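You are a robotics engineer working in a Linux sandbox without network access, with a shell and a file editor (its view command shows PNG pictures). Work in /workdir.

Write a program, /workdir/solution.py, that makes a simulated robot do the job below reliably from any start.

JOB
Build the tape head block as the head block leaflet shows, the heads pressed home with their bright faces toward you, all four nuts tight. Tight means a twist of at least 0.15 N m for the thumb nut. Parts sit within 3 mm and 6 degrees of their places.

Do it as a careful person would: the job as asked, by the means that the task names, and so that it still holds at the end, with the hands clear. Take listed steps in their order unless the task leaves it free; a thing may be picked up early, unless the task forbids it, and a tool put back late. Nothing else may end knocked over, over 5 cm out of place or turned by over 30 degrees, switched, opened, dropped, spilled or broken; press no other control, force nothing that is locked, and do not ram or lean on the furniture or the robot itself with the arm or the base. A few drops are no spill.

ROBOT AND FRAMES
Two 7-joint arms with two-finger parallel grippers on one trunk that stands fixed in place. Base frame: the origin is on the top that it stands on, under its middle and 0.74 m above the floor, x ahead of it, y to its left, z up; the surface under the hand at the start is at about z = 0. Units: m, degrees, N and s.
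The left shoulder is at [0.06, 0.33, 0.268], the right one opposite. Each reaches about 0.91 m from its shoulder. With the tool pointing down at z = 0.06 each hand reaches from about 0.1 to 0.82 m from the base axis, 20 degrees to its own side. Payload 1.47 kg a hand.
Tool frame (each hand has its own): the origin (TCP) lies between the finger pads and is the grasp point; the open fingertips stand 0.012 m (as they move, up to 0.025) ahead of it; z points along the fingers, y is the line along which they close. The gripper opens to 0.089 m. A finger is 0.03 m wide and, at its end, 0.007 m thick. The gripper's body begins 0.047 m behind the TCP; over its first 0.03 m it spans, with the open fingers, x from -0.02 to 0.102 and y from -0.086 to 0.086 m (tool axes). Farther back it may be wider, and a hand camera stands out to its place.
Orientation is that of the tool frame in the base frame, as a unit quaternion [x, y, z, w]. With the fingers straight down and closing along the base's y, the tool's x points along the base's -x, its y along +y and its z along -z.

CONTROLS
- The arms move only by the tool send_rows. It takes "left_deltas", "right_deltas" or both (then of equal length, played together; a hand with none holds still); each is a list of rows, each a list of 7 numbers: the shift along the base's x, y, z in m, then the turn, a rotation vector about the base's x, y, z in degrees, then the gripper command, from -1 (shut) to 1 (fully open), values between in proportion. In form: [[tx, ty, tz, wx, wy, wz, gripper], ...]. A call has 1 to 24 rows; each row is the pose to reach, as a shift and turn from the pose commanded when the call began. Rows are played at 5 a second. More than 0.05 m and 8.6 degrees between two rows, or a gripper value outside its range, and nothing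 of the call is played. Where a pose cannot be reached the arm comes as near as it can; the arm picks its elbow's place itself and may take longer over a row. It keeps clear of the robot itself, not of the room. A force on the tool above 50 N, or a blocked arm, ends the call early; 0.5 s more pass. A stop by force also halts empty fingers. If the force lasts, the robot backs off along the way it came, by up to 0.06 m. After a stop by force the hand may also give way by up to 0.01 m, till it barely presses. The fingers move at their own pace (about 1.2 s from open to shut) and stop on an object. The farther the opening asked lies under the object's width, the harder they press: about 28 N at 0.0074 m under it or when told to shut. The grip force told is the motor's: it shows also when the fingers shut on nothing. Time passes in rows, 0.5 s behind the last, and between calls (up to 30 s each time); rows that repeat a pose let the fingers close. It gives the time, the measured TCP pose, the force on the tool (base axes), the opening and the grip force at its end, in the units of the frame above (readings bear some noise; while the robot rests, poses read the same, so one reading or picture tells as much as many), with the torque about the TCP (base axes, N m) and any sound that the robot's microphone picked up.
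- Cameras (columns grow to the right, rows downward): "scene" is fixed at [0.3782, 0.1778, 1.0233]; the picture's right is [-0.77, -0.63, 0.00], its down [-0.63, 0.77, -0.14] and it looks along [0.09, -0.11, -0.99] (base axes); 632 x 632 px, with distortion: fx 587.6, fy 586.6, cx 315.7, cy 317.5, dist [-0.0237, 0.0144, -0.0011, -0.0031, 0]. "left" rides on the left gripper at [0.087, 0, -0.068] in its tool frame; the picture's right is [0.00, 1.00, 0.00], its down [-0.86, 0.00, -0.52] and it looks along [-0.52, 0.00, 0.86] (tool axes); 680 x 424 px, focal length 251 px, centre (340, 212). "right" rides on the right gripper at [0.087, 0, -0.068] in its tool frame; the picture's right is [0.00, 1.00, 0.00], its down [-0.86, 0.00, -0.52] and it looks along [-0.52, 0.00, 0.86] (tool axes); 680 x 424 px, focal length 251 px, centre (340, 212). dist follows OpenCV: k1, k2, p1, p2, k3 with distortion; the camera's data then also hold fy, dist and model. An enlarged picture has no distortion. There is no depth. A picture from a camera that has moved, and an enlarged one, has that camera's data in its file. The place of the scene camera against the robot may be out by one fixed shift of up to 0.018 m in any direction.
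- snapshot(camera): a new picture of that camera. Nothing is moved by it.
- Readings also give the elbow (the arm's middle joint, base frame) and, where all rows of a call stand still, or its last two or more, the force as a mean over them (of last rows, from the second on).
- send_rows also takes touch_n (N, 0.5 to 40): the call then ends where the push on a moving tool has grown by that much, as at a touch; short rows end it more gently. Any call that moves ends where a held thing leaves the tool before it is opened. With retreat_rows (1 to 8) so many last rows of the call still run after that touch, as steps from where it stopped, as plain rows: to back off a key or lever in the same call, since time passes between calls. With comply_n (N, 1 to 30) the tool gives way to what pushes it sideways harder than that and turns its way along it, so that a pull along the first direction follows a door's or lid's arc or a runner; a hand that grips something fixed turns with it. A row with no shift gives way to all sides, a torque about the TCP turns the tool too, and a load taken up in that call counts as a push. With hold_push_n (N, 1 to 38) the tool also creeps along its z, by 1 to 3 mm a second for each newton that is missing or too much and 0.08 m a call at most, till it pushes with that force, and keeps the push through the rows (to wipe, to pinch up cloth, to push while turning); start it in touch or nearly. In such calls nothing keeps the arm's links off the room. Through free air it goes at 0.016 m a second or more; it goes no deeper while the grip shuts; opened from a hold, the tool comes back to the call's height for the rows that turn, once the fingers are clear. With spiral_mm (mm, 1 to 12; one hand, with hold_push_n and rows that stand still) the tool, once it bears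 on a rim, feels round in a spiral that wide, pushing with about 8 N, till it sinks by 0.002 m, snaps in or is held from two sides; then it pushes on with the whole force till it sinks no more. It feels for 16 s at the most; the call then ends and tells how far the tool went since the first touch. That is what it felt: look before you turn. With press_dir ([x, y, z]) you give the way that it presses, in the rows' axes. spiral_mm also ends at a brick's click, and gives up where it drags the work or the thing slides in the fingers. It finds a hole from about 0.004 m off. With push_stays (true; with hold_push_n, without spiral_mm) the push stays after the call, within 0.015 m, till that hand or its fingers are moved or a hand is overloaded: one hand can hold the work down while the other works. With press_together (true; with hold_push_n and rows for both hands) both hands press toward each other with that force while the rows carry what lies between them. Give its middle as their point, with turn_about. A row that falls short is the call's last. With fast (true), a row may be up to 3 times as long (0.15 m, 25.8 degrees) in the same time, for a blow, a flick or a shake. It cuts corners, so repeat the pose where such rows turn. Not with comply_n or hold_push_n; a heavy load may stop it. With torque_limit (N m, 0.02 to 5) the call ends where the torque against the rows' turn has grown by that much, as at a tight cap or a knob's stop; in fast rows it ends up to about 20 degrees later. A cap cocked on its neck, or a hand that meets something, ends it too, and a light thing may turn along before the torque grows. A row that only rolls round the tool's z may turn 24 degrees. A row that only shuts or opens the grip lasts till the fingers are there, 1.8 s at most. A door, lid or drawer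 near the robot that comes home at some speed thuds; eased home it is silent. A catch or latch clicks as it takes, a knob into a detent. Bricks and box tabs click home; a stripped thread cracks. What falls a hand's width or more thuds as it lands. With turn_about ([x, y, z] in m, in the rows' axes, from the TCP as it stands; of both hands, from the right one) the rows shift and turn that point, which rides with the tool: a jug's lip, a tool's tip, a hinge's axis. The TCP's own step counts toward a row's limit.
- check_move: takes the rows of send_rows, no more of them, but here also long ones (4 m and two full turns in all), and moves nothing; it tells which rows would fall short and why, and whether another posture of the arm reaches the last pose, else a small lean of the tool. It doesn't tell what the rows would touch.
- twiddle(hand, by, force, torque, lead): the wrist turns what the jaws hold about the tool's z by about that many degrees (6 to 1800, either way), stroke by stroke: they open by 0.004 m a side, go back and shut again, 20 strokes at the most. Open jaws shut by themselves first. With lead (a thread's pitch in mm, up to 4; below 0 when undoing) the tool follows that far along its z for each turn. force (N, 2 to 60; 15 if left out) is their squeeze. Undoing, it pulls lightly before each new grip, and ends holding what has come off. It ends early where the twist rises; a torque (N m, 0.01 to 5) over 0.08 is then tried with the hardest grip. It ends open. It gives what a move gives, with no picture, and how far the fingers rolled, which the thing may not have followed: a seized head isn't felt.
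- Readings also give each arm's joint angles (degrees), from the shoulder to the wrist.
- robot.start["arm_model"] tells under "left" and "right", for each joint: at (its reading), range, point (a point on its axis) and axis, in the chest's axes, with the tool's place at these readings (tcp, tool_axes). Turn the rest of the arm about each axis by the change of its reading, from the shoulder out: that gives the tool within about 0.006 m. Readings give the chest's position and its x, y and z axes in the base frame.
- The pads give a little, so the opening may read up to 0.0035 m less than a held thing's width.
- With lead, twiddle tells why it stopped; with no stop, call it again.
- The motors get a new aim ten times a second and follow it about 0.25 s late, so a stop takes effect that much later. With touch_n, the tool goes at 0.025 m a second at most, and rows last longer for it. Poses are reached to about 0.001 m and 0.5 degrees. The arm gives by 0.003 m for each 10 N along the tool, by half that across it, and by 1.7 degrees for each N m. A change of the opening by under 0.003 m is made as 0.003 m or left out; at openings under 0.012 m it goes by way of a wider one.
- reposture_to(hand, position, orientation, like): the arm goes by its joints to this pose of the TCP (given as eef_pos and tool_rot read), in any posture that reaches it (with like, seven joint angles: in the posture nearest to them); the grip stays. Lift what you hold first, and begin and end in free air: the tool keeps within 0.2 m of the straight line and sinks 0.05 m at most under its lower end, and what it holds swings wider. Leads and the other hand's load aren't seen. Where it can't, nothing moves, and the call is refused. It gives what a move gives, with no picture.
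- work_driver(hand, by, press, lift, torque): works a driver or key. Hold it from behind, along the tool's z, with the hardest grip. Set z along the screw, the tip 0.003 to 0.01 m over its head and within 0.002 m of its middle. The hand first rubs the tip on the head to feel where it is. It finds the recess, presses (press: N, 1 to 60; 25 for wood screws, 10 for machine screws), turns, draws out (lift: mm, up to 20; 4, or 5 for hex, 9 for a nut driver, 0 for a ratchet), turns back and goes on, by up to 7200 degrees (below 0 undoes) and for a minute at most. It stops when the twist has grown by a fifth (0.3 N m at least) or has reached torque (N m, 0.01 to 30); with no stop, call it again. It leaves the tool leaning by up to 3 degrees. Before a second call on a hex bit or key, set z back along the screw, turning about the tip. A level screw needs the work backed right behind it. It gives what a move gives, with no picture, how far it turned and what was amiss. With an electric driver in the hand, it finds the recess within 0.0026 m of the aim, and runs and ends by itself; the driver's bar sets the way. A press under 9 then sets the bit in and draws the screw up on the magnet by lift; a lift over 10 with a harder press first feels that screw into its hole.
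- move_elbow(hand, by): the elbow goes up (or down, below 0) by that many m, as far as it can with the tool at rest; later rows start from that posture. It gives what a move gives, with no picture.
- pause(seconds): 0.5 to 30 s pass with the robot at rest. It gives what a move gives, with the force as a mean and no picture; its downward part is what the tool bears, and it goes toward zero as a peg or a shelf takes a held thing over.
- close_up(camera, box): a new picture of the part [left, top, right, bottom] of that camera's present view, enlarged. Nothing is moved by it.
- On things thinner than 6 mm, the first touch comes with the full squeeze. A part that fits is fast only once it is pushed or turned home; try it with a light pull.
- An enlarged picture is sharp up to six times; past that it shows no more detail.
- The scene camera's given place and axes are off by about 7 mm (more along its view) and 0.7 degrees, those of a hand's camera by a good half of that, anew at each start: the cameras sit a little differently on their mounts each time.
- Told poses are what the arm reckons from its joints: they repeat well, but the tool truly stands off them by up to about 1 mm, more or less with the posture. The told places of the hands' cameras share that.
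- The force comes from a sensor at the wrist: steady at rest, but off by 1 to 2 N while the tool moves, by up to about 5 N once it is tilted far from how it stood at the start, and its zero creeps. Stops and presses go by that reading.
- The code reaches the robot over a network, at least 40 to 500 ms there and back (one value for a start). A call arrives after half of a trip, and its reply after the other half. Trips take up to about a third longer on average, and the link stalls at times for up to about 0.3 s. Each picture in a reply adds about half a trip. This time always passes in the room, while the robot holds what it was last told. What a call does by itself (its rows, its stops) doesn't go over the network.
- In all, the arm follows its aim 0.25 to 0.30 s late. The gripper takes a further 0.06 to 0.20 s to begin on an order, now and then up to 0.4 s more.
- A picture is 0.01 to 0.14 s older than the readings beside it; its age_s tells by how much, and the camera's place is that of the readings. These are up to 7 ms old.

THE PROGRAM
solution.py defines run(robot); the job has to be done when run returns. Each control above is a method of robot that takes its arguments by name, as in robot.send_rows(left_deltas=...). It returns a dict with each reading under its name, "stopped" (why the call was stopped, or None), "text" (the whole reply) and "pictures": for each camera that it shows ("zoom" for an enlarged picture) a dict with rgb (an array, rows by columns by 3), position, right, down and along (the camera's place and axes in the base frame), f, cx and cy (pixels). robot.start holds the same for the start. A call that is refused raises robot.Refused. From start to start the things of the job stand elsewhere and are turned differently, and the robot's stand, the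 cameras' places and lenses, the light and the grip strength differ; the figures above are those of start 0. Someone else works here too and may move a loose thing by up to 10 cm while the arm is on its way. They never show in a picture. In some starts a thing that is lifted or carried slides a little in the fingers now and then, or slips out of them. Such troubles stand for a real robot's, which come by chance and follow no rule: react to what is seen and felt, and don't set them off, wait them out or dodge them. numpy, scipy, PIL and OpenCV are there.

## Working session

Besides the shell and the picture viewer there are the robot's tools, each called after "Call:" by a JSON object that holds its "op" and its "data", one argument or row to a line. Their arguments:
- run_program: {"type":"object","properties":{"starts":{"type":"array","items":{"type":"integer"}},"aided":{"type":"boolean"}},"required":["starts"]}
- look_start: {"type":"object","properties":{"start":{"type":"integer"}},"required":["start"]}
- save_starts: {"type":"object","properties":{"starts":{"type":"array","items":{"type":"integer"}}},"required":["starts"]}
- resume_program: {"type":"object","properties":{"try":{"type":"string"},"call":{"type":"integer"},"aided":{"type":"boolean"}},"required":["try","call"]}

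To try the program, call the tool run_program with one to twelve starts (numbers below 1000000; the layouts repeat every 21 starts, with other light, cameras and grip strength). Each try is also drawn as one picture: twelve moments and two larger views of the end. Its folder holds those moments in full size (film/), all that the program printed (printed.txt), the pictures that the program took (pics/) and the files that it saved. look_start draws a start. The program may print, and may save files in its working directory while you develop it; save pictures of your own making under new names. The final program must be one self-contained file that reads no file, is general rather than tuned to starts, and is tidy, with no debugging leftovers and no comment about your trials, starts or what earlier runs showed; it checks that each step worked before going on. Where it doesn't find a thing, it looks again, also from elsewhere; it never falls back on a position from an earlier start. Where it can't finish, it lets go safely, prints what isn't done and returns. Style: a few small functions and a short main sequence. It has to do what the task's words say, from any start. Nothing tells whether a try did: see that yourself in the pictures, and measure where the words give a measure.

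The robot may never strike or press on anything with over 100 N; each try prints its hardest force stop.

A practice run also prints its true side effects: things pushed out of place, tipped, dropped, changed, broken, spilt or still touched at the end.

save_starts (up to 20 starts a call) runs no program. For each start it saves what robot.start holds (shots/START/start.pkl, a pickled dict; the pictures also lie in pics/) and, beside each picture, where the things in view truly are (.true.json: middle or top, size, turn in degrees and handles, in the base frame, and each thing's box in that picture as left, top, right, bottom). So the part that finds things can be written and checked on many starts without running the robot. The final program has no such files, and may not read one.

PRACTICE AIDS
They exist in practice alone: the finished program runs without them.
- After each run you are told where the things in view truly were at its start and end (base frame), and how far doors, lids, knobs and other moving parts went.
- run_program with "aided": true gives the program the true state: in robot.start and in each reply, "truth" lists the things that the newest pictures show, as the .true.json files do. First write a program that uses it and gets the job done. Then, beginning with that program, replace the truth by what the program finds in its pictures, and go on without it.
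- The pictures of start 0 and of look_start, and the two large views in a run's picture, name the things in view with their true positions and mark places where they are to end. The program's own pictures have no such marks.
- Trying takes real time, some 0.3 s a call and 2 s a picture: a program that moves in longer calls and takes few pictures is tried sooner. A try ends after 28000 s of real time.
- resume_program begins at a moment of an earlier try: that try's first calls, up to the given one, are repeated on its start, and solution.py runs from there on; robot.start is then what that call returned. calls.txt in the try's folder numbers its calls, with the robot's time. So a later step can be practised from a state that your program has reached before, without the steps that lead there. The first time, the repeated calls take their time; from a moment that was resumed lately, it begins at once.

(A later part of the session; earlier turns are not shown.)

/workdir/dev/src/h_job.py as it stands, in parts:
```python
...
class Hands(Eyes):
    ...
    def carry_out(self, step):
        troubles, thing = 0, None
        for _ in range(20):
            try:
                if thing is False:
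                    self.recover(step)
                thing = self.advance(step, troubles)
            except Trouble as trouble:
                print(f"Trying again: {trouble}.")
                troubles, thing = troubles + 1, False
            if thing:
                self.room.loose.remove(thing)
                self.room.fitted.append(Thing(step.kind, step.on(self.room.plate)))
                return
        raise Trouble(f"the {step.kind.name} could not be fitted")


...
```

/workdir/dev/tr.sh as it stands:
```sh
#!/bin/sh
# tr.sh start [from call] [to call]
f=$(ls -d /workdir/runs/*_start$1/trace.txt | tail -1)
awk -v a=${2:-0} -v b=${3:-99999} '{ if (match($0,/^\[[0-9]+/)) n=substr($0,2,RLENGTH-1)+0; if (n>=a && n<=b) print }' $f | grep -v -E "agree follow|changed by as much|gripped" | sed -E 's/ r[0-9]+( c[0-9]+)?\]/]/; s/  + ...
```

Call:
{"op": "run_program", "data": {
  "starts": [294,295,296,297,298,299,300,301,302,303,304,305]
}}

```text
start 294: the program ran to its end; ended at 2904 s after 972 calls; force stops 0; side effects: none; picture: runs/027_start294/film.png
truly, at the start (base frame, m): hum shield middle [0.188, -0.063, 0.024], turned 155.0 degrees; tape guide middle [0.594, -0.171, 0.026], turned 30.0 degrees; nylon collar middle [0.676, 0.017, 0.016], turned 9.0 degrees; tape guide middle [0.275, -0.063, 0.026], turned -1.0 degrees; nylon collar middle [0.263, 0.003, 0.016], turned -165.0 degrees; idler roller middle [0.687, -0.048, 0.018], turned -119.0 degrees; pinch roller middle [0.205, 0.045, 0.018], turned 180.0 degrees; head cover middle [0.465, -0.125, 0.027], turned 180.0 degrees; erase head middle [0.729, -0.144, 0.021], turned 81.0 degrees; record head middle [0.739, 0.007, 0.021], turned 24.0 degrees; play head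 middle [0.828, -0.02, 0.021], turned 78.0 degrees; thumb nut middle [0.792, -0.13, 0.017], turned 172.0 degrees; thumb nut middle [0.164, -0.13, 0.017], turned 85.0 degrees; thumb nut middle [0.618, -0.096, 0.017], turned 129.0 degrees; thumb nut middle [0.46, -0.197, 0.017], turned -76.0 degrees; head block leaflet middle [0.465, -0.332, 0.133], turned 180.0 degrees
truly, at the end (base frame, m): hum shield middle [0.42, -0.033, 0.044], turned 177.0 degrees; tape guide middle [0.38, -0.032, 0.045], turned -94.0 degrees; nylon collar middle [0.362, 0.026, 0.036], turned 70.0 degrees; tape guide middle [0.548, -0.041, 0.045], turned 27.0 degrees; nylon collar middle [0.571, 0.016, 0.036], turned -134.0 degrees; idler roller middle [0.571, 0.016, 0.05], turned -164.0 degrees; pinch roller middle [0.362, 0.026, 0.05], turned 114.0 degrees; head cover middle [0.464, -0.037, 0.065], turned 178.0 degrees; record head middle [0.464, -0.035, 0.037], turned 178.0 degrees; play head middle [0.42, -0.033, 0.037], turned 177.0 degrees; thumb nut middle [0.361, 0.026, 0.065], turned 97.0 degrees; thumb nut middle [0.547, -0.041, 0.077], turned 42.0 degrees; thumb nut middle [0.571, 0.016, 0.065], turned 148.0 degrees; thumb nut middle [0.38, -0.033, 0.077], turned -115.0 degrees; head block leaflet middle [0.465, -0.332, 0.133], turned 180.0 degrees
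15 done; 5 retries; The head block is built. 7583

start 295: the program ran to its end; ended at 4152 s after 1406 calls; force stops 0; side effects: none; picture: runs/027_start295/film.png
truly, at the start (base frame, m): hum shield middle [0.103, 0.01, 0.024], turned 62.0 degrees; tape guide middle [0.538, -0.221, 0.009], turned 0.0 degrees; nylon collar middle [0.534, 0.089, 0.01], turned -170.0 degrees; tape guide middle [0.276, -0.107, 0.026], turned -88.0 degrees; nylon collar middle [0.247, -0.042, 0.016], turned -130.0 degrees; idler roller middle [0.761, -0.148, 0.018], turned 151.0 degrees; pinch roller middle [0.205, 0.045, 0.018], turned 180.0 degrees; head cover middle [0.465, -0.125, 0.027], turned 180.0 degrees; erase head middle [0.696, 0.028, 0.023], turned 0.0 degrees; record head middle [0.799, 0.072, 0.021], turned -96.0 degrees; play head middle [0.796, 0.013, 0.021], turned -74.0 degrees; thumb nut middle [0.687, -0.124, 0.017], turned -160.0 degrees; thumb nut middle [0.203, -0.13, 0.017], turned 16.0 degrees; thumb nut middle [0.636, -0.125, 0.017], turned -156.0 degrees; thumb nut middle [0.317, -0.129, 0.017], turned -133.0 degrees; head block leaflet middle [0.53, -0.338, 0.133], turned -180.0 degrees
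truly, at the end (base frame, m): tape guide middle [0.381, -0.032, 0.045], turned 105.0 degrees; nylon collar middle [0.36, 0.026, 0.036], turned -50.0 degrees; tape guide middle [0.549, -0.033, 0.045], turned 147.0 degrees; nylon collar middle [0.57, 0.025, 0.036], turned -173.0 degrees; idler roller middle [0.57, 0.026, 0.05], turned -99.0 degrees; pinch roller middle [0.36, 0.026, 0.05], turned 172.0 degrees; head cover middle [0.465, -0.033, 0.065], turned 180.0 degrees; erase head middle [0.509, -0.031, 0.037], turned -180.0 degrees; record head middle [0.465, -0.031, 0.037], turned -180.0 degrees; play head middle [0.421, -0.031, 0.037], turned -180.0 degrees; thumb nut middle [0.57, 0.026, 0.065], turned 117.0 degrees; thumb nut middle [0.381, -0.032, 0.077], turned 13.0 degrees; thumb nut middle [0.36, 0.026, 0.066], turned 20.0 degrees; thumb nut middle [0.549, -0.032, 0.077], turned 164.0 degrees; head block plate middle [0.465, -0.005, 0.045], turned 180.0 degrees; head block tray middle [0.465, -0.06, 0.011], turned 180.0 degrees
14 done; 8 retries; cut off 9903

start 296: the program ran to its end; ended at 2603 s after 896 calls; force stops 0; side effects: none; picture: runs/027_start296/film.png
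truly, at the start (base frame, m): hum shield middle [0.152, -0.01, 0.024], turned 4.0 degrees; tape guide middle [0.619, -0.17, 0.026], turned -133.0 degrees; nylon collar middle [0.791, -0.127, 0.016], turned -38.0 degrees; tape guide middle [0.335, -0.102, 0.026], turned 53.0 degrees; nylon collar middle [0.234, -0.042, 0.016], turned -38.0 degrees; idler roller middle [0.735, -0.116, 0.018], turned -162.0 degrees; pinch roller middle [0.205, 0.045, 0.018], turned 180.0 degrees; head cover middle [0.465, -0.125, 0.027], turned 180.0 degrees; erase head middle [0.807, 0.091, 0.013], turned -2.0 degrees; record head middle [0.655, 0.003, 0.02], turned -166.0 degrees; play head middle [0.822, -0.024, 0.02], turned 154.0 degrees; thumb nut middle [0.736, -0.168, 0.017], turned -169.0 degrees; thumb nut middle [0.119, 0.089, 0.011], turned -165.0 degrees; thumb nut middle [0.522, -0.185, 0.017], turned 21.0 degrees; thumb nut middle [0.294, -0.02, 0.017], turned -93.0 degrees; head block leaflet middle [0.457, -0.33, 0.133], turned -178.0 degrees
truly, at the end (base frame, m): hum shield middle [0.422, -0.031, 0.044], turned 180.0 degrees; tape guide middle [0.381, -0.032, 0.045], turned -90.0 degrees; tape guide middle [0.548, -0.033, 0.045], turned -159.0 degrees; idler roller middle [0.57, 0.026, 0.05], turned 32.0 degrees; pinch roller middle [0.36, 0.026, 0.05], turned -22.0 degrees; head cover middle [0.465, -0.032, 0.065], turned -180.0 degrees; erase head middle [0.509, -0.031, 0.037], turned -180.0 degrees; record head middle [0.465, -0.031, 0.037], turned 180.0 degrees; play head middle [0.421, -0.031, 0.037], turned -180.0 degrees; thumb nut middle [0.57, 0.026, 0.065], turned 122.0 degrees; thumb nut middle [0.36, 0.026, 0.065], turned -7.0 degrees; thumb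 nut middle [0.381, -0.032, 0.077], turned -176.0 degrees; thumb nut middle [0.549, -0.032, 0.077], turned -92.0 degrees; head block leaflet middle [0.457, -0.33, 0.133], turned -178.0 degrees
15 done; 1 retries; The head block is built. 6688

start 297: the program ran to its end; ended at 2826 s after 924 calls; force stops 0; side effects: none; picture: runs/027_start297/film.png
truly, at the start (base frame, m): hum shield middle [0.115, -0.066, 0.024], turned -145.0 degrees; tape guide middle [0.57, -0.192, 0.026], turned -175.0 degrees; nylon collar middle [0.802, 0.022, 0.016], turned -97.0 degrees; tape guide middle [0.479, -0.179, 0.026], turned 83.0 degrees; nylon collar middle [0.263, -0.041, 0.016], turned 19.0 degrees; idler roller middle [0.748, -0.151, 0.018], turned -124.0 degrees; pinch roller middle [0.205, 0.045, 0.018], turned -180.0 degrees; head cover middle [0.465, -0.125, 0.027], turned 180.0 degrees; erase head middle [0.645, 0.057, 0.029], turned 180.0 degrees; record head middle [0.817, -0.036, 0.021], turned 88.0 degrees; play head middle [0.771, -0.043, 0.021], turned 5.0 degrees; thumb nut middle [0.69, -0.012, 0.017], turned 59.0 degrees; thumb nut middle [0.197, -0.088, 0.017], turned 70.0 degrees; thumb nut middle [0.665, -0.174, 0.017], turned -9.0 degrees; thumb nut middle [0.337, -0.182, 0.017], turned -134.0 degrees; head block leaflet middle [0.481, -0.335, 0.133], turned 180.0 degrees
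truly, at the end (base frame, m): hum shield middle [0.421, -0.032, 0.044], turned 179.0 degrees; tape guide middle [0.382, -0.032, 0.045], turned 115.0 degrees; nylon collar middle [0.361, 0.026, 0.036], turned 158.0 degrees; tape guide middle [0.549, -0.034, 0.045], turned -135.0 degrees; nylon collar middle [0.571, 0.024, 0.036], turned 33.0 degrees; idler roller middle [0.571, 0.024, 0.05], turned 122.0 degrees; pinch roller middle [0.361, 0.026, 0.05], turned -4.0 degrees; head cover middle [0.466, -0.034, 0.065], turned 179.0 degrees; erase head middle [0.509, -0.032, 0.037], turned 180.0 degrees; record head middle [0.465, -0.032, 0.037], turned 179.0 degrees; play head middle [0.422, -0.031, 0.037], turned 179.0 degrees; thumb nut middle [0.361, 0.026, 0.065], turned 143.0 degrees; thumb nut middle [0.381, -0.032, 0.077], turned 34.0 degrees; thumb nut middle [0.571, 0.024, 0.065], turned -65.0 degrees; thumb nut middle [0.549, -0.034, 0.077], turned -14.0 degrees; head block leaflet middle [0.481, -0.335, 0.133], turned 180.0 degrees
15 done; 3 retries; The head block is built. 7208

start 298: the program ran to its end; ended at 2810 s after 949 calls; force stops 0; side effects: none; picture: runs/027_start298/film.png
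truly, at the start (base frame, m): hum shield middle [0.419, 0.108, 0.013], turned -7.0 degrees; tape guide middle [0.645, -0.01, 0.026], turned 180.0 degrees; nylon collar middle [0.606, 0.078, 0.016], turned -170.0 degrees; tape guide middle [0.248, -0.09, 0.026], turned -154.0 degrees; nylon collar middle [0.258, -0.048, 0.016], turned 91.0 degrees; idler roller middle [0.782, -0.075, 0.018], turned -71.0 degrees; pinch roller middle [0.205, 0.045, 0.018], turned 180.0 degrees; head cover middle [0.465, -0.125, 0.027], turned 180.0 degrees; erase head middle [0.806, -0.016, 0.021], turned -49.0 degrees; record head middle [0.713, -0.008, 0.021], turned -89.0 degrees; play head middle [0.706, -0.043, 0.021], turned -3.0 degrees; thumb nut middle [0.695, -0.153, 0.017], turned 105.0 degrees; thumb nut middle [0.15, -0.009, 0.017], turned 147.0 degrees; thumb nut middle [0.628, -0.135, 0.017], turned 171.0 degrees; thumb nut middle [0.51, -0.177, 0.017], turned -145.0 degrees; head block leaflet middle [0.436, -0.345, 0.133], turned 180.0 degrees
truly, at the end (base frame, m): hum shield middle [0.422, -0.034, 0.044], turned 178.0 degrees; tape guide middle [0.381, -0.034, 0.045], turned 167.0 degrees; nylon collar middle [0.362, 0.025, 0.036], turned -95.0 degrees; idler roller middle [0.571, 0.018, 0.05], turned -146.0 degrees; pinch roller middle [0.362, 0.025, 0.05], turned 99.0 degrees; head cover middle [0.466, -0.036, 0.065], turned 178.0 degrees; play head middle [0.421, -0.033, 0.037], turned 179.0 degrees; thumb nut middle [0.572, 0.019, 0.065], turned -93.0 degrees; thumb nut middle [0.549, -0.039, 0.077], turned 91.0 degrees; thumb nut middle [0.362, 0.025, 0.065], turned -114.0 degrees; thumb nut middle [0.381, -0.033, 0.077], turned 45.0 degrees; head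 block leaflet middle [0.436, -0.345, 0.133], turned 180.0 degrees
15 done; 4 retries; The head block is built. 7281

start 299: the program ran to its end; ended at 1416 s after 498 calls; force stops 0; side effects: none; picture: runs/027_start299/film.png
truly, at the start (base frame, m): hum shield middle [0.18, -0.091, 0.024], turned 95.0 degrees; tape guide middle [0.645, -0.01, 0.026], turned 180.0 degrees; nylon collar middle [0.724, -0.164, 0.016], turned -58.0 degrees; tape guide middle [0.267, -0.085, 0.026], turned -79.0 degrees; nylon collar middle [0.221, -0.049, 0.016], turned -117.0 degrees; idler roller middle [0.788, -0.087, 0.018], turned 101.0 degrees; pinch roller middle [0.205, 0.045, 0.018], turned 180.0 degrees; head cover middle [0.465, -0.125, 0.027], turned 180.0 degrees; erase head middle [0.714, -0.092, 0.021], turned -25.0 degrees; record head middle [0.787, 0.073, 0.023], turned 100.0 degrees; play head middle [0.469, 0.101, 0.011], turned 70.0 degrees; thumb nut middle [0.814, -0.028, 0.017], turned 89.0 degrees; thumb nut middle [0.157, 0.066, 0.017], turned -171.0 degrees; thumb nut middle [0.673, -0.169, 0.017], turned 95.0 degrees; thumb nut middle [0.357, -0.186, 0.017], turned 18.0 degrees; head block plate middle [0.465, -0.005, 0.045], turned 180.0 degrees
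truly, at the end (base frame, m): hum shield middle [0.18, -0.091, 0.024], turned 95.0 degrees; tape guide middle [0.645, -0.01, 0.026], turned 180.0 degrees; nylon collar middle [0.724, -0.164, 0.016], turned -58.0 degrees; tape guide middle [0.267, -0.085, 0.026], turned -79.0 degrees; nylon collar middle [0.221, -0.049, 0.016], turned -117.0 degrees; idler roller middle [0.788, -0.087, 0.018], turned 101.0 degrees; pinch roller middle [0.205, 0.045, 0.018], turned 180.0 degrees; head cover middle [0.465, -0.125, 0.027], turned 180.0 degrees; erase head middle [0.516, -0.009, 0.041], turned 162.0 degrees; record head middle [0.787, 0.073, 0.023], turned 100.0 degrees; play head middle [0.469, 0.101, 0.011], turned 70.0 degrees; thumb nut middle [0.814, -0.028, 0.017], turned 89.0 degrees; thumb nut middle [0.157, 0.066, 0.017], turned -171.0 degrees; thumb nut middle [0.673, -0.169, 0.017], turned 95.0 degrees; thumb nut middle [0.357, -0.186, 0.017], turned 18.0 degrees; head block leaflet middle [0.484, -0.325, 0.133], turned -179.0 degrees
0 done; 19 retries; Could not clear away: there is no free way for the left hand. 2959

start 300: the program ran to its end; ended at 2947 s after 969 calls; force stops 0; side effects: none; picture: runs/027_start300/film.png
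truly, at the start (base frame, m): hum shield middle [0.168, -0.03, 0.024], turned -1.0 degrees; tape guide middle [0.398, -0.197, 0.026], turned -1.0 degrees; nylon collar middle [0.748, -0.119, 0.016], turned 7.0 degrees; tape guide middle [0.252, -0.145, 0.026], turned 177.0 degrees; nylon collar middle [0.264, 0.04, 0.016], turned 97.0 degrees; idler roller middle [0.826, -0.026, 0.018], turned -49.0 degrees; pinch roller middle [0.205, 0.045, 0.018], turned 180.0 degrees; head cover middle [0.465, -0.125, 0.027], turned 180.0 degrees; erase head middle [0.695, -0.029, 0.021], turned -41.0 degrees; record head middle [0.745, -0.07, 0.021], turned 114.0 degrees; play head middle [0.521, 0.103, 0.011], turned 94.0 degrees; thumb nut middle [0.723, 0.022, 0.017], turned 160.0 degrees; thumb nut middle [0.098, -0.004, 0.017], turned 53.0 degrees; thumb nut middle [0.681, -0.126, 0.017], turned -17.0 degrees; thumb nut middle [0.327, -0.142, 0.017], turned 37.0 degrees; head block plate middle [0.465, -0.005, 0.045], turned 180.0 degrees
truly, at the end (base frame, m): tape guide middle [0.381, -0.033, 0.045], turned -90.0 degrees; tape guide middle [0.548, -0.035, 0.045], turned -163.0 degrees; nylon collar middle [0.57, 0.022, 0.036], turned 126.0 degrees; idler roller middle [0.57, 0.022, 0.05], turned -134.0 degrees; pinch roller middle [0.36, 0.025, 0.05], turned -60.0 degrees; head cover middle [0.465, -0.034, 0.065], turned 179.0 degrees; erase head middle [0.509, -0.033, 0.037], turned 179.0 degrees; play head middle [0.421, -0.032, 0.037], turned 179.0 degrees; thumb nut middle [0.36, 0.026, 0.065], turned 137.0 degrees; thumb nut middle [0.57, 0.023, 0.065], turned -9.0 degrees; thumb nut middle [0.38, -0.033, 0.077], turned -107.0 degrees; thumb nut middle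 [0.548, -0.035, 0.077], turned 24.0 degrees; head block leaflet middle [0.485, -0.339, 0.133], turned 179.0 degrees
15 done; 4 retries; The head block is built. 7780

start 301: the program ran to its end; ended at 3251 s after 1049 calls; force stops 0; side effects: none; picture: runs/027_start301/film.png
truly, at the start (base frame, m): hum shield middle [0.138, 0.058, 0.024], turned 125.0 degrees; tape guide middle [0.539, -0.179, 0.026], turned 12.0 degrees; nylon collar middle [0.709, -0.172, 0.016], turned -152.0 degrees; tape guide middle [0.275, -0.153, 0.026], turned -86.0 degrees; nylon collar middle [0.23, -0.01, 0.016], turned 180.0 degrees; idler roller middle [0.704, -0.107, 0.018], turned -169.0 degrees; pinch roller middle [0.205, 0.045, 0.018], turned 180.0 degrees; head cover middle [0.465, -0.125, 0.027], turned 180.0 degrees; erase head middle [0.645, 0.056, 0.029], turned 180.0 degrees; record head middle [0.743, -0.03, 0.021], turned 66.0 degrees; play head middle [0.83, -0.04, 0.021], turned -151.0 degrees; thumb nut middle [0.773, 0.015, 0.017], turned -48.0 degrees; thumb nut middle [0.141, -0.021, 0.017], turned -35.0 degrees; thumb nut middle [0.609, -0.12, 0.017], turned 86.0 degrees; thumb nut middle [0.424, -0.198, 0.017], turned 94.0 degrees; head block plate middle [0.465, -0.005, 0.045], turned 180.0 degrees
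truly, at the end (base frame, m): hum shield middle [0.421, -0.031, 0.044], turned 180.0 degrees; tape guide middle [0.381, -0.032, 0.045], turned -119.0 degrees; nylon collar middle [0.36, 0.026, 0.036], turned 126.0 degrees; idler roller middle [0.57, 0.025, 0.05], turned 72.0 degrees; pinch roller middle [0.36, 0.026, 0.05], turned -110.0 degrees; head cover middle [0.466, -0.032, 0.065], turned -180.0 degrees; erase head middle [0.509, -0.031, 0.037], turned 179.0 degrees; record head middle [0.465, -0.031, 0.037], turned 180.0 degrees; play head middle [0.421, -0.031, 0.037], turned 180.0 degrees; thumb nut middle [0.36, 0.026, 0.065], turned 13.0 degrees; thumb nut middle [0.381, -0.032, 0.077], turned -126.0 degrees; thumb nut middle [0.57, 0.026, 0.065], turned 42.0 degrees; thumb nut middle [0.549, -0.032, 0.077], turned -84.0 degrees; head block leaflet middle [0.427, -0.341, 0.133], turned -180.0 degrees
15 done; 6 retries; The head block is built. 7942

start 302: the program ran to its end; ended at 2799 s after 866 calls; force stops 0; side effects: none; picture: runs/027_start302/film.png
truly, at the start (base frame, m): hum shield middle [0.179, -0.115, 0.024], turned 46.0 degrees; tape guide middle [0.625, -0.034, 0.026], turned -5.0 degrees; nylon collar middle [0.73, -0.057, 0.016], turned 106.0 degrees; tape guide middle [0.3, -0.137, 0.026], turned -142.0 degrees; nylon collar middle [0.249, -0.047, 0.016], turned -58.0 degrees; idler roller middle [0.826, 0.053, 0.018], turned -165.0 degrees; pinch roller middle [0.205, 0.045, 0.018], turned 180.0 degrees; head cover middle [0.465, -0.125, 0.027], turned 180.0 degrees; erase head middle [0.812, -0.027, 0.021], turned 62.0 degrees; record head middle [0.698, -0.181, 0.021], turned -101.0 degrees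; play head middle [0.66, 0.014, 0.021], turned 51.0 degrees; thumb nut middle [0.805, -0.106, 0.017], turned -101.0 degrees; thumb nut middle [0.192, -0.051, 0.017], turned -176.0 degrees; thumb nut middle [0.521, -0.182, 0.017], turned -67.0 degrees; thumb nut middle [0.458, -0.184, 0.017], turned -170.0 degrees; head block plate middle [0.465, -0.005, 0.045], turned 180.0 degrees
truly, at the end (base frame, m): tape guide middle [0.381, -0.032, 0.045], turned 175.0 degrees; nylon collar middle [0.36, 0.026, 0.036], turned -94.0 degrees; tape guide middle [0.549, -0.033, 0.045], turned -104.0 degrees; nylon collar middle [0.57, 0.025, 0.036], turned -34.0 degrees; idler roller middle [0.57, 0.026, 0.05], turned 95.0 degrees; pinch roller middle [0.36, 0.026, 0.05], turned -106.0 degrees; head cover middle [0.465, -0.033, 0.065], turned -180.0 degrees; erase head middle [0.509, -0.031, 0.037], turned 180.0 degrees; play head middle [0.421, -0.031, 0.037], turned 180.0 degrees; thumb nut middle [0.36, 0.026, 0.065], turned -134.0 degrees; thumb nut middle [0.381, -0.032, 0.077], turned -119.0 degrees; thumb nut middle [0.57, 0.026, 0.065], turned 165.0 degrees; thumb nut middle [0.549, -0.032, 0.077], turned 150.0 degrees; head block leaflet middle [0.487, -0.337, 0.133], turned -178.0 degrees
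15 done; 3 retries; The head block is built. 7211

start 303: the program ran to its end; ended at 3214 s after 1095 calls; force stops 0; side effects: none; picture: runs/027_start303/film.png
truly, at the start (base frame, m): hum shield middle [0.316, 0.111, 0.014], turned -22.0 degrees; tape guide middle [0.667, -0.163, 0.026], turned 42.0 degrees; nylon collar middle [0.546, 0.095, 0.009], turned 176.0 degrees; tape guide middle [0.428, -0.171, 0.026], turned -19.0 degrees; nylon collar middle [0.209, -0.009, 0.016], turned 164.0 degrees; idler roller middle [0.743, -0.11, 0.018], turned 159.0 degrees; pinch roller middle [0.252, 0.047, 0.018], turned 82.0 degrees; head cover middle [0.465, -0.125, 0.027], turned 180.0 degrees; erase head middle [0.793, -0.094, 0.021], turned 151.0 degrees; record head middle [0.831, -0.023, 0.022], turned -66.0 degrees; play head middle [0.82, 0.053, 0.021], turned 178.0 degrees; thumb nut middle [0.704, -0.038, 0.017], turned -120.0 degrees; thumb nut middle [0.11, -0.057, 0.017], turned 107.0 degrees; thumb nut middle [0.562, -0.197, 0.017], turned -34.0 degrees; thumb nut middle [0.312, -0.101, 0.017], turned 119.0 degrees; head block leaflet middle [0.466, -0.33, 0.133], turned -179.0 degrees
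truly, at the end (base frame, m): hum shield middle [0.422, -0.03, 0.044], turned -180.0 degrees; tape guide middle [0.549, -0.032, 0.045], turned 105.0 degrees; nylon collar middle [0.36, 0.026, 0.036], turned 12.0 degrees; tape guide middle [0.381, -0.032, 0.045], turned 38.0 degrees; idler roller middle [0.57, 0.025, 0.05], turned 106.0 degrees; pinch roller middle [0.361, 0.026, 0.05], turned -143.0 degrees; head cover middle [0.465, -0.033, 0.065], turned -180.0 degrees; play head middle [0.421, -0.031, 0.037], turned -180.0 degrees; thumb nut middle [0.36, 0.026, 0.065], turned 119.0 degrees; thumb nut middle [0.381, -0.032, 0.077], turned 13.0 degrees; thumb nut middle [0.57, 0.026, 0.065], turned 166.0 degrees; thumb nut middle [0.549, -0.032, 0.077], turned 47.0 degrees; head block leaflet middle [0.466, -0.33, 0.133], turned -179.0 degrees
15 done; 4 retries; The head block is built. 8103

start 304: the program ran to its end; ended at 3023 s after 1039 calls; force stops 0; side effects: none; picture: runs/027_start304/film.png
truly, at the start (base frame, m): hum shield middle [0.21, -0.087, 0.024], turned 3.0 degrees; tape guide middle [0.518, -0.175, 0.026], turned -24.0 degrees; nylon collar middle [0.739, -0.058, 0.016], turned 56.0 degrees; tape guide middle [0.432, -0.182, 0.026], turned -172.0 degrees; nylon collar middle [0.217, -0.045, 0.016], turned -52.0 degrees; idler roller middle [0.648, -0.007, 0.018], turned -52.0 degrees; pinch roller middle [0.252, 0.047, 0.018], turned 122.0 degrees; head cover middle [0.465, -0.125, 0.027], turned 180.0 degrees; erase head middle [0.741, -0.139, 0.021], turned 58.0 degrees; record head middle [0.824, -0.062, 0.021], turned 17.0 degrees; play head middle [0.705, 0.019, 0.021], turned 106.0 degrees; thumb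 nut middle [0.796, -0.119, 0.017], turned 154.0 degrees; thumb nut middle [0.124, 0.053, 0.017], turned 172.0 degrees; thumb nut middle [0.635, -0.113, 0.017], turned -125.0 degrees; thumb nut middle [0.319, -0.142, 0.017], turned 148.0 degrees; head block leaflet middle [0.437, -0.341, 0.133], turned -179.0 degrees
truly, at the end (base frame, m): hum shield middle [0.422, -0.03, 0.044], turned -179.0 degrees; tape guide middle [0.381, -0.032, 0.045], turned -134.0 degrees; nylon collar middle [0.36, 0.025, 0.036], turned 30.0 degrees; tape guide middle [0.55, -0.032, 0.045], turned -141.0 degrees; nylon collar middle [0.57, 0.025, 0.036], turned -87.0 degrees; idler roller middle [0.57, 0.025, 0.05], turned 24.0 degrees; pinch roller middle [0.36, 0.025, 0.05], turned -136.0 degrees; head cover middle [0.465, -0.033, 0.065], turned 180.0 degrees; erase head middle [0.509, -0.031, 0.037], turned -180.0 degrees; record head middle [0.465, -0.031, 0.037], turned -180.0 degrees; play head middle [0.421, -0.031, 0.037], turned -180.0 degrees; thumb nut middle [0.36, 0.026, 0.065], turned -88.0 degrees; thumb nut middle [0.57, 0.026, 0.065], turned 38.0 degrees; thumb nut middle [0.381, -0.032, 0.077], turned 59.0 degrees; thumb nut middle [0.549, -0.032, 0.077], turned -30.0 degrees; head block leaflet middle [0.437, -0.341, 0.133], turned -179.0 degrees
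15 done; 6 retries; The head block is built. 7317

start 305: the program ran to its end; ended at 3086 s after 965 calls; force stops 0; side effects: none; picture: runs/027_start305/film.png
truly, at the start (base frame, m): hum shield middle [0.43, 0.097, 0.018], turned 164.0 degrees; tape guide middle [0.424, -0.197, 0.026], turned 168.0 degrees; nylon collar middle [0.795, 0.059, 0.016], turned 121.0 degrees; tape guide middle [0.286, -0.154, 0.026], turned -162.0 degrees; nylon collar middle [0.204, -0.021, 0.016], turned -13.0 degrees; idler roller middle [0.703, -0.035, 0.018], turned 117.0 degrees; pinch roller middle [0.205, 0.045, 0.018], turned 180.0 degrees; head cover middle [0.465, -0.125, 0.027], turned 180.0 degrees; erase head middle [0.687, 0.021, 0.02], turned 56.0 degrees; record head middle [0.773, -0.049, 0.02], turned -38.0 degrees; play head middle [0.793, -0.126, 0.02], turned 91.0 degrees; thumb nut middle [0.705, -0.169, 0.017], turned -69.0 degrees; thumb nut middle [0.237, -0.123, 0.017], turned 130.0 degrees; thumb nut middle [0.633, -0.117, 0.017], turned -48.0 degrees; thumb nut middle [0.321, -0.11, 0.017], turned 126.0 degrees; head block leaflet middle [0.475, -0.34, 0.133], turned -179.0 degrees
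truly, at the end (base frame, m): hum shield middle [0.421, -0.032, 0.044], turned 179.0 degrees; tape guide middle [0.548, -0.037, 0.045], turned 79.0 degrees; nylon collar middle [0.36, 0.025, 0.036], turned -60.0 degrees; tape guide middle [0.38, -0.033, 0.045], turned 138.0 degrees; idler roller middle [0.57, 0.02, 0.05], turned -61.0 degrees; pinch roller middle [0.36, 0.025, 0.05], turned 145.0 degrees; head cover middle [0.464, -0.035, 0.065], turned 179.0 degrees; erase head middle [0.508, -0.034, 0.037], turned 179.0 degrees; record head middle [0.464, -0.033, 0.037], turned 179.0 degrees; thumb nut middle [0.36, 0.025, 0.065], turned 19.0 degrees; thumb nut middle [0.548, -0.037, 0.077], turned 38.0 degrees; thumb nut middle [0.57, 0.021, 0.065], turned -77.0 degrees; thumb nut middle [0.38, -0.033, 0.077], turned -93.0 degrees; head block leaflet middle [0.475, -0.34, 0.133], turned -179.0 degrees
15 done; 3 retries; The head block is built. 8299
```

```bash
cd /workdir/dev; cp -r src src_027; for f in /workdir/runs/027*/trace.txt; do echo "== $(echo $f | cut -d/ -f4) $(grep -c DONE $f) done, $(grep -c UNTWIST $f) untwist, $(grep -c ' again ' $f) again, $(grep -c '?' $f) short"; grep -E "Trying|Stopped|Could not|Error|cut off" $f | sed -E 's/Trying again: //; s/stopped in row [0-9]+ //' | cut -c1-90 | uniq -c; done
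```

```text
== 027_start294 15 done, 0 untwist, 0 again, 0 short
      1 the jaws did not close on the nylon collar.
      4 the thumb nut is not home.
== 027_start295 14 done, 0 untwist, 0 again, 0 short
      1 the jaws did not close on the erase head.
      1 the erase head is not where it was set down.
      1 (left hand): the held thing left the tool.
      1 the play head is not where it was set down.
      1 (left hand): the held thing left the tool.
      1 (right hand): the held thing left the tool.
      2 (left hand): the held thing left the tool.
      1 cut off
== 027_start296 15 done, 0 untwist, 0 again, 0 short
      1 the thumb nut is no longer where it was.
== 027_start297 15 done, 0 untwist, 0 again, 2 short
      1 the play head did not come up.
      1 (right hand): the held thing left the tool.
      1 the thumb nut is not home.
== 027_start298 15 done, 0 untwist, 0 again, 1 short
      1 (left hand): the held thing left the tool.
      3 the thumb nut is not home.
== 027_start299 0 done, 2 untwist, 5 again, 11 short
      1 (left hand): the held thing left the tool.
     18 there is no free way for the left hand.
      1 Stopped: the erase head could not be fitted. Not fitted: erase head, record head, play hea
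      1 Could not clear away: there is no free way for the left hand.
== 027_start300 15 done, 1 untwist, 0 again, 2 short
      3 (left hand): the held thing left the tool.
      1 the thumb nut is not home.
== 027_start301 15 done, 0 untwist, 0 again, 1 short
      1 (left hand): the held thing left the tool.
      1 (right hand): the held thing left the tool.
      1 no nylon collar can be found.
      1 the tape guide is no longer where it was.
      1 the thumb nut did not come up.
      1 (left hand): the held thing left the tool.
== 027_start302 15 done, 0 untwist, 0 again, 3 short
      3 (left hand): the held thing left the tool.
== 027_start303 15 done, 0 untwist, 0 again, 1 short
      1 (right hand): the held thing left the tool.
      1 (left hand): the held thing left the tool.
      1 the hum shield is no longer where it was.
      1 (right hand): the held thing left the tool.
== 027_start304 15 done, 1 untwist, 0 again, 4 short
      2 (left hand): the held thing left the tool.
      1 the record head did not come up.
      1 the pinch roller did not come up.
      1 the thumb nut did not come up.
      1 (right hand): the held thing left the tool.
== 027_start305 15 done, 1 untwist, 0 again, 7 short
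      1 the pinch roller did not come up.
      2 the thumb nut is not home.
```

```bash
cd /workdir/dev; nut(){ sed -n '/DONE pinch/,$p' /workdir/runs/027_start$1/trace.txt | grep -E 'twiddle|DONE thumb|Trying|PICK thumb|entered|pushed|plate|short|seat|send_rows' | sed -E "s/ r[0-9]+ c[0-9]+//; s/\{'by': 1080, 'force': 15, //; s/, 'lead': 1.0\}//; s/the twist at the wrist rose to the torque asked for/TORQUE/; s/the force on the tool changed by as much as was asked/FORCE/; s/  +/ /g; s/fingers rolled: //; s/'torque': //; s/ cost.*//" | grep -v "send_rows {'touch_n': \(4\|10\)}" | cut -c1-130; }; for s in 294 298; do echo == $s; nut $s; done
```

```text
== 294
[688 1655s] PICK thumb nut left
[699 1684s] short 7.5
[700 1685s] short 14.7
[700 1685s] entered [-0.3, -0.1, 7.2]
[701 1749s] > twiddle 0.25 1080.0 | strokes: 7 F [-0.0, -0.0, -2.0]
[703 1752s] > send_rows {'touch_n': 5} left hand out of reach, approached as far as the arm can: row 6 (row 6: joint 7 at its end 
[703 1752s] short 5.4
[703 1752s] pushed [-5.4, -1.5, 0.3]
[716 1783s] seat thumb nut [548.0, -38.2, 79.9] t0 y-178 55 0.86
Trying again: the thumb nut is not home.
[723 1798s] plate [464.5 -9.7 29.1] [ 0. -0. 179.2]
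[725 1803s] PICK thumb nut left
[733 1892s] > twiddle 0.25 1080.0 | strokes: 7 F [-0.0, -0.0, -1.0]
[735 1896s] > send_rows {'touch_n': 5} left hand out of reach, approached as far as the arm can: row 14 (row 14: joint 7 at its en
[735 1896s] short 8.3
[749 1929s] seat thumb nut [547.2, -41.2, 76.9] t0 y178 56 0.86
Trying again: the thumb nut is not home.
[756 1945s] plate [464.1 -11.7 29.3] [ 0. -0. 178.3]
[758 1950s] PICK thumb nut left
[765 1985s] > twiddle 0.25 27.0 | strokes: 2 | stopped: TORQUE F [-0.0, 0.0, -2.0]
[775 2010s] seat thumb nut [547.1, -41.2, 76.8] t0 y177 55 0.86
[775 2010s] DONE thumb nut
[775 2010s] PICK thumb nut left
[785 2039s] short 6.8
[786 2040s] short 14.9
[786 2040s] entered [0.4, -0.4, 6.7]
[787 2105s] > twiddle 0.25 1080.0 | strokes: 7 F [-0.0, -0.0, -2.0]
[790 2112s] > send_rows {'touch_n': 5} left hand out of reach, approached as far as the arm can: row 2 (row 2: joint 7 at its end 
[790 2112s] short 3.3
[790 2112s] pushed [-2.7, -0.4, 0.3]
[803 2143s] seat thumb nut [379.2, -35.3, 79.9] t0 y178 55 0.86
Trying again: the thumb nut is not home.
[809 2155s] plate [464.1 -11.7 29.3] [ 0. -0. 178.3]
[813 2165s] PICK thumb nut left
[820 2186s] > send_rows {'touch_n': 17} stopped in row 6 (left hand): FORCE F [2.0, -4.0, -2.0]
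[820 2186s] short 7.5
[821 2250s] > twiddle 0.25 1080.0 | strokes: 7 F [-0.0, -1.0, -2.0]
[825 2272s] > twiddle 0.25 27.0 | strokes: 2 | stopped: TORQUE F [-0.0, -0.0, -2.0]
[835 2294s] seat thumb nut [379.2, -35.4, 76.7] t0 y-177 54 0.85
[835 2294s] DONE thumb nut
[835 2294s] PICK thumb nut left
[847 2325s] short 7.2
[848 2327s] short 14.6
[848 2327s] entered [0.5, -0.5, 6.7]
[849 2391s] > twiddle 0.25 1080.0 | strokes: 7 F [-0.0, -1.0, -3.0]
[851 2394s] > send_rows {'touch_n': 5} left hand out of reach, approached as far as the arm can: row 5 (row 5: joint 7 at its end 
[851 2394s] short 4.6
[851 2394s] pushed [-4.0, -0.5, 0.5]
[863 2418s] seat thumb nut [570.9, 13.8, 68.4] t0 y177 54 0.85
Trying again: the thumb nut is not home.
[869 2429s] plate [464.1 -11.7 29.3] [ 0. -0. 178.3]
[871 2433s] PICK thumb nut left
[878 2515s] > twiddle 0.25 1040.0 | strokes: 7 F [-0.0, -0.0, -2.0]
[881 2534s] > twiddle 0.25 20.0 | strokes: 2 | stopped: TORQUE F [-1.0, -0.0, -2.0]
[892 2554s] seat thumb nut [570.6, 13.8, 65.2] t0 y179 54 0.85
[892 2554s] DONE thumb nut
[892 2554s] PICK thumb nut right
[912 2597s] > send_rows {'touch_n': 2.5} stopped in row 10 (right hand): FORCE F [-1.0, 0.0, -2.0]
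[912 2597s] short 4.9
[932 2626s] PICK thumb nut left
[951 2665s] short 9.1
[952 2675s] > send_rows {'hold_push_n': 10, 'spiral_mm': 3} the left tool went since the first touch: [0.0008, 0.0006, -0.0028] | 
[952 2675s] entered [0.9, 1.2, 4.3]
[953 2736s] > twiddle 0.25 930.0 | strokes: 6 F [-1.0, 0.0, -2.0]
[956 2802s] > twiddle 0.25 458.0 | strokes: 8 F [-1.0, -1.0, -2.0]
[959 2876s] > twiddle 0.25 770.0 | strokes: 7 | stopped: TORQUE F [-1.0, -1.0, -2.0]
[959 2876s] pushed [0.4, 2.4, -1.0]
[971 2899s] seat thumb nut [361.3, 24.7, 65.1] t0 y178 57 0.88
[971 2899s] DONE thumb nut
== 298
[699 1684s] PICK thumb nut left
[709 1712s] short 7.5
[710 1713s] short 14.8
[710 1713s] entered [0.2, -0.0, 7.3]
[711 1777s] > twiddle 0.25 1080.0 | strokes: 7 F [-2.0, 0.0, 1.0]
[713 1780s] > send_rows {'touch_n': 5} left hand out of reach, approached as far as the arm can: row 6 (row 6: joint 7 at its end 
[713 1780s] short 5.1
[713 1780s] pushed [-4.0, -1.5, 4.0]
[727 1812s] seat thumb nut [547.7, -32.0, 79.4] t0 y179 57 0.87
Trying again: the thumb nut is not home.
[734 1828s] plate [463.8 -4.4 29.1] [ 0. 0. -179.8]
[736 1833s] PICK thumb nut left
[744 1923s] > twiddle 0.25 1080.0 | strokes: 7 F [-2.0, 0.0, 1.0]
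[746 1928s] > send_rows {'touch_n': 5} left hand out of reach, approached as far as the arm can: row 17 (row 17: joint 7 at its en
[746 1928s] short 6.9
[759 1960s] seat thumb nut [547.3, -33.6, 76.6] t0 y-179 55 0.86
Trying again: the thumb nut is not home.
[766 1976s] plate [463.8 -6. 28.9] [ 0. -0. 179.4]
[768 1981s] PICK thumb nut left
[775 2013s] > twiddle 0.25 1.0 | strokes: 2 | stopped: TORQUE F [-2.0, 0.0, 1.0]
[784 2031s] seat thumb nut [547.3, -34.0, 76.3] t0 y179 50 0.82
[784 2031s] DONE thumb nut
[784 2031s] PICK thumb nut left
[795 2065s] short 9.5
[796 2078s] > send_rows {'hold_push_n': 10, 'spiral_mm': 3} the left tool went since the first touch: [0.0009, 0.0003, -0.0021] | 
[796 2078s] entered [1.5, 0.2, 4.8]
[797 2143s] > twiddle 0.25 1060.0 | strokes: 7 F [-2.0, 1.0, 1.0]
[800 2214s] > twiddle 0.25 1080.0 | strokes: 7 F [-2.0, 0.0, 0.0]
[802 2217s] ? left hand out of reach, approached as far as the arm can: row 7 (row 7: joint 7 at its end (1 is at the shoulder); s
[803 2255s] > twiddle 0.25 262.0 | strokes: 4 | stopped: TORQUE F [-2.0, 0.0, 0.0]
[803 2255s] pushed [0.1, 1.0, 0.2]
[817 2285s] seat thumb nut [379.4, -31.6, 76.4] t0 y177 56 0.86
[817 2285s] DONE thumb nut
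[817 2285s] PICK thumb nut right
[838 2331s] short 6.4
[839 2332s] short 14.9
[839 2332s] entered [-0.1, 0.1, 6.3]
[840 2397s] > twiddle 0.25 1080.0 | strokes: 7 F [-2.0, 0.0, -0.0]
[842 2402s] > send_rows {'touch_n': 5} right hand out of reach, approached as far as the arm can: row 19 (row 19: joint 7 at its e
[842 2402s] short 3.8
[842 2402s] pushed [-0.2, -3.5, 0.1]
[862 2429s] seat thumb nut [570.3, 19.9, 68.4] t0 y176 57 0.88
Trying again: the thumb nut is not home.
[877 2459s] plate [464.6 -7.7 28.9] [ 0. -0. 178.3]
[880 2465s] PICK thumb nut left
[886 2484s] > send_rows {'touch_n': 17} stopped in row 6 (left hand): FORCE F [-2.0, 1.0, 1.0]
[886 2484s] short 7.6
[887 2565s] > twiddle 0.25 1060.0 | strokes: 9 | stopped: TORQUE F [-2.0, 1.0, 0.0]
[897 2584s] seat thumb nut [570.5, 19.5, 64.8] t0 y179 55 0.86
[897 2584s] DONE thumb nut
[897 2584s] PICK thumb nut right
[916 2621s] short 7.0
[917 2622s] short 14.1
[917 2622s] entered [0.3, -0.1, 6.0]
[918 2685s] > twiddle 0.25 1020.0 | strokes: 7 F [-1.0, 0.0, -0.0]
[921 2753s] > twiddle 0.25 1020.0 | strokes: 7 F [-1.0, 0.0, -0.0]
[924 2775s] > twiddle 0.25 110.0 | strokes: 3 | stopped: TORQUE F [-2.0, 0.0, -1.0]
[924 2775s] pushed [-0.4, -0.2, 0.5]
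[942 2799s] seat thumb nut [360.5, 26.4, 65.5] t0 y179 57 0.88
[942 2799s] DONE thumb nut
```

```bash
cd /workdir/dev; ./tr.sh 299 150 330 260 | grep -v -E "agree| see " | head -50
```

```text
[307 865s] ! there is no free way for the left hand
[307 865s] ! there is no free way for the left hand
[307 865s] ! there is no free way for the left hand
[307 865s] ! there is no free way for the left hand
[307 865s] ! there is no free way for the left hand
[307 865s] ! there is no free way for the left hand
[307 865s] ! the place cannot be seen from three sides
[307 865s] ! there is no free way for the left hand
[307 865s] ! there is no free way for the left hand
[307 865s] ! there is no free way for the left hand
[307 865s] ! there is no free way for the left hand
[307 865s] ! there is no free way for the left hand
[307 865s] ! there is no free way for the left hand
[307 865s] ! the place cannot be seen from three sides
[307 865s] ! there is no free way for the left hand
[307 865s] ! there is no free way for the left hand
[307 865s] ! there is no free way for the left hand
[307 865s] ! there is no free way for the left hand
[307 865s] ! there is no free way for the left hand
[307 865s] ! there is no free way for the left hand
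[307 865s] ! the place cannot be seen from three sides
[307 865s] ! there is no free way for the left hand
[307 865s] ! there is no free way for the left hand
[307 865s] ! there is no free way for the left hand
[307 865s] ! there is no free way for the left hand
[307 865s] ! there is no free way for the left hand
[307 865s] ! there is no free way for the left hand
[307 865s] ! the place cannot be seen from three sides
[307 865s] ! there is no free way for the left hand
[307 865s] ! there is no free way for the left hand
[307 865s] ! there is no free way for the left hand
[307 865s] ! there is no free way for the left hand
[307 865s] ! there is no free way for the left hand
[307 865s] ! there is no free way for the left hand
[307 865s] ! the place cannot be seen from three sides
[307 865s] ! there is no free way for the left hand
[307 865s] ! there is no free way for the left hand
[307 865s] ! there is no free way for the left hand
[307 865s] ! there is no free way for the left hand
[307 865s] ! there is no free way for the left hand
[307 865s] ! there is no free way for the left hand
[307 865s] ! the place cannot be seen from three sides
[307 865s] ! there is no free way for the left hand
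[307 865s] ! there is no free way for the left hand
[307 865s] ! there is no free way for the left hand
[307 865s] ! there is no free way for the left hand
[307 865s] ! there is no free way for the left hand
[307 865s] ! there is no free way for the left hand
[307 865s] ! the place cannot be seen from three sides
[307 865s] ! there is no free way for the left hand
```

```bash
cd /workdir/dev; ./tr.sh 299 150 307 250 | grep -v -E "agree| see " | awk '!/no free way|three sides/ || c++<2' | tail -40; echo; for s in 300 304 305; do grep -B3 -A2 UNTWIST /workdir/runs/027_start$s/trace.txt | sed -E 's/ r[0-9]+ c[0-9]+//; s/  +/ /g' | cut -c1-220; echo; done
```

```text
[307 865s] ! there is no free way for the left hand
[307 865s] ! there is no free way for the left hand

[71 125s] see head cover [466.0, -126.3, 26.1] t1 y90 366 0.84
[81 149s] see head cover [466.0, -125.9, 26.4] t0 y90 370 0.92
[100 239s] see pinch roller [206.0, 44.0, 16.8] t0 y133 90 0.74
[105 254s] UNTWIST left [-24.0, 75.0, 60.0, 76.0, -38.0, 25.0, -38.0] [15.0, 54.0, 0.0, 73.0, 62.0, 35.0, -93.0] [780.3 67.3 75.7] [179.8 -45.2 -59.8]
[111 262s] untwisted [33.0, -13.0, -0.0, 114.0, 0.0, 78.0, 32.0] [411.2 109.1 327.6] [179.8 -0.2 -0.1]
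[114 269s] see idler roller [827.2, -26.4, 17.6] t0 y24 122 0.94

[844 2263s] ? right hand out of reach, approached as far as the arm can: row 4 (row 4: the arm would meet the robot's body; short by 0.001 m and 10.0 degrees) [123.3, 62.0, -92.4, 128.1, 66.0, 74.5, 175.2]
[845 2297s] > twiddle {'by': 1080, 'force': 15, 'torque': 0.25, 'lead': 1.0} fingers rolled: 213.0 | strokes: 4 | stopped: the twist at the wrist rose to the torque asked for F [1.0, -1.0, -1.0]
[845 2297s] pushed [-1.3, -0.4, -0.7]
[852 2306s] UNTWIST right [144.0, 8.0, -114.0, 131.0, 28.0, 56.0, 73.0] [31.0, -4.0, 0.0, 131.0, 19.0, 53.0, 80.0] [399.8 -65.7 173.4] [-180. 15. -59.8]
[858 2314s] untwisted [33.0, -13.0, -1.0, 114.0, 0.0, 79.0, 32.0] [ 410.3 -112.4 328.2] [-179.8 -0.1 -0.1]
[867 2328s] seat thumb nut [382.2, -34.0, 77.2] t0 y-180 54 0.85

[824 2441s] > twiddle {'by': 1080, 'force': 15, 'torque': 0.19, 'lead': 1.0} fingers rolled: 2.0 | strokes: 5 | stopped: the arm has no room for the strokes F [-0.0, 0.0, -0.0]
[826 2443s] ? left hand out of reach, approached as far as the arm can: row 1 (row 1: joint 7 at its end (1 is at the shoulder); short by 0.001 m and 7.0 degrees) [-20.2, 83.2, 98.5, 115.2, -79.5, 95.6, -176.4]
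[826 2443s] pushed [0.8, -0.9, 1.9]
[828 2446s] UNTWIST left [-17.0, 90.0, 109.0, 112.0, -82.0, 108.0, -175.0] [49.0, 9.0, 0.0, 119.0, -0.0, 53.0, 136.0] [382.3 -36.6 148.2] [-179.4 -0.9 87.6]
[834 2456s] untwisted [32.0, -13.0, 0.0, 114.0, 0.0, 79.0, 32.0] [411.5 109.1 327.2] [180. -0.1 0. ]
[842 2475s] seat thumb nut [381.1, -34.0, 77.0] t0 y180 56 0.87
```

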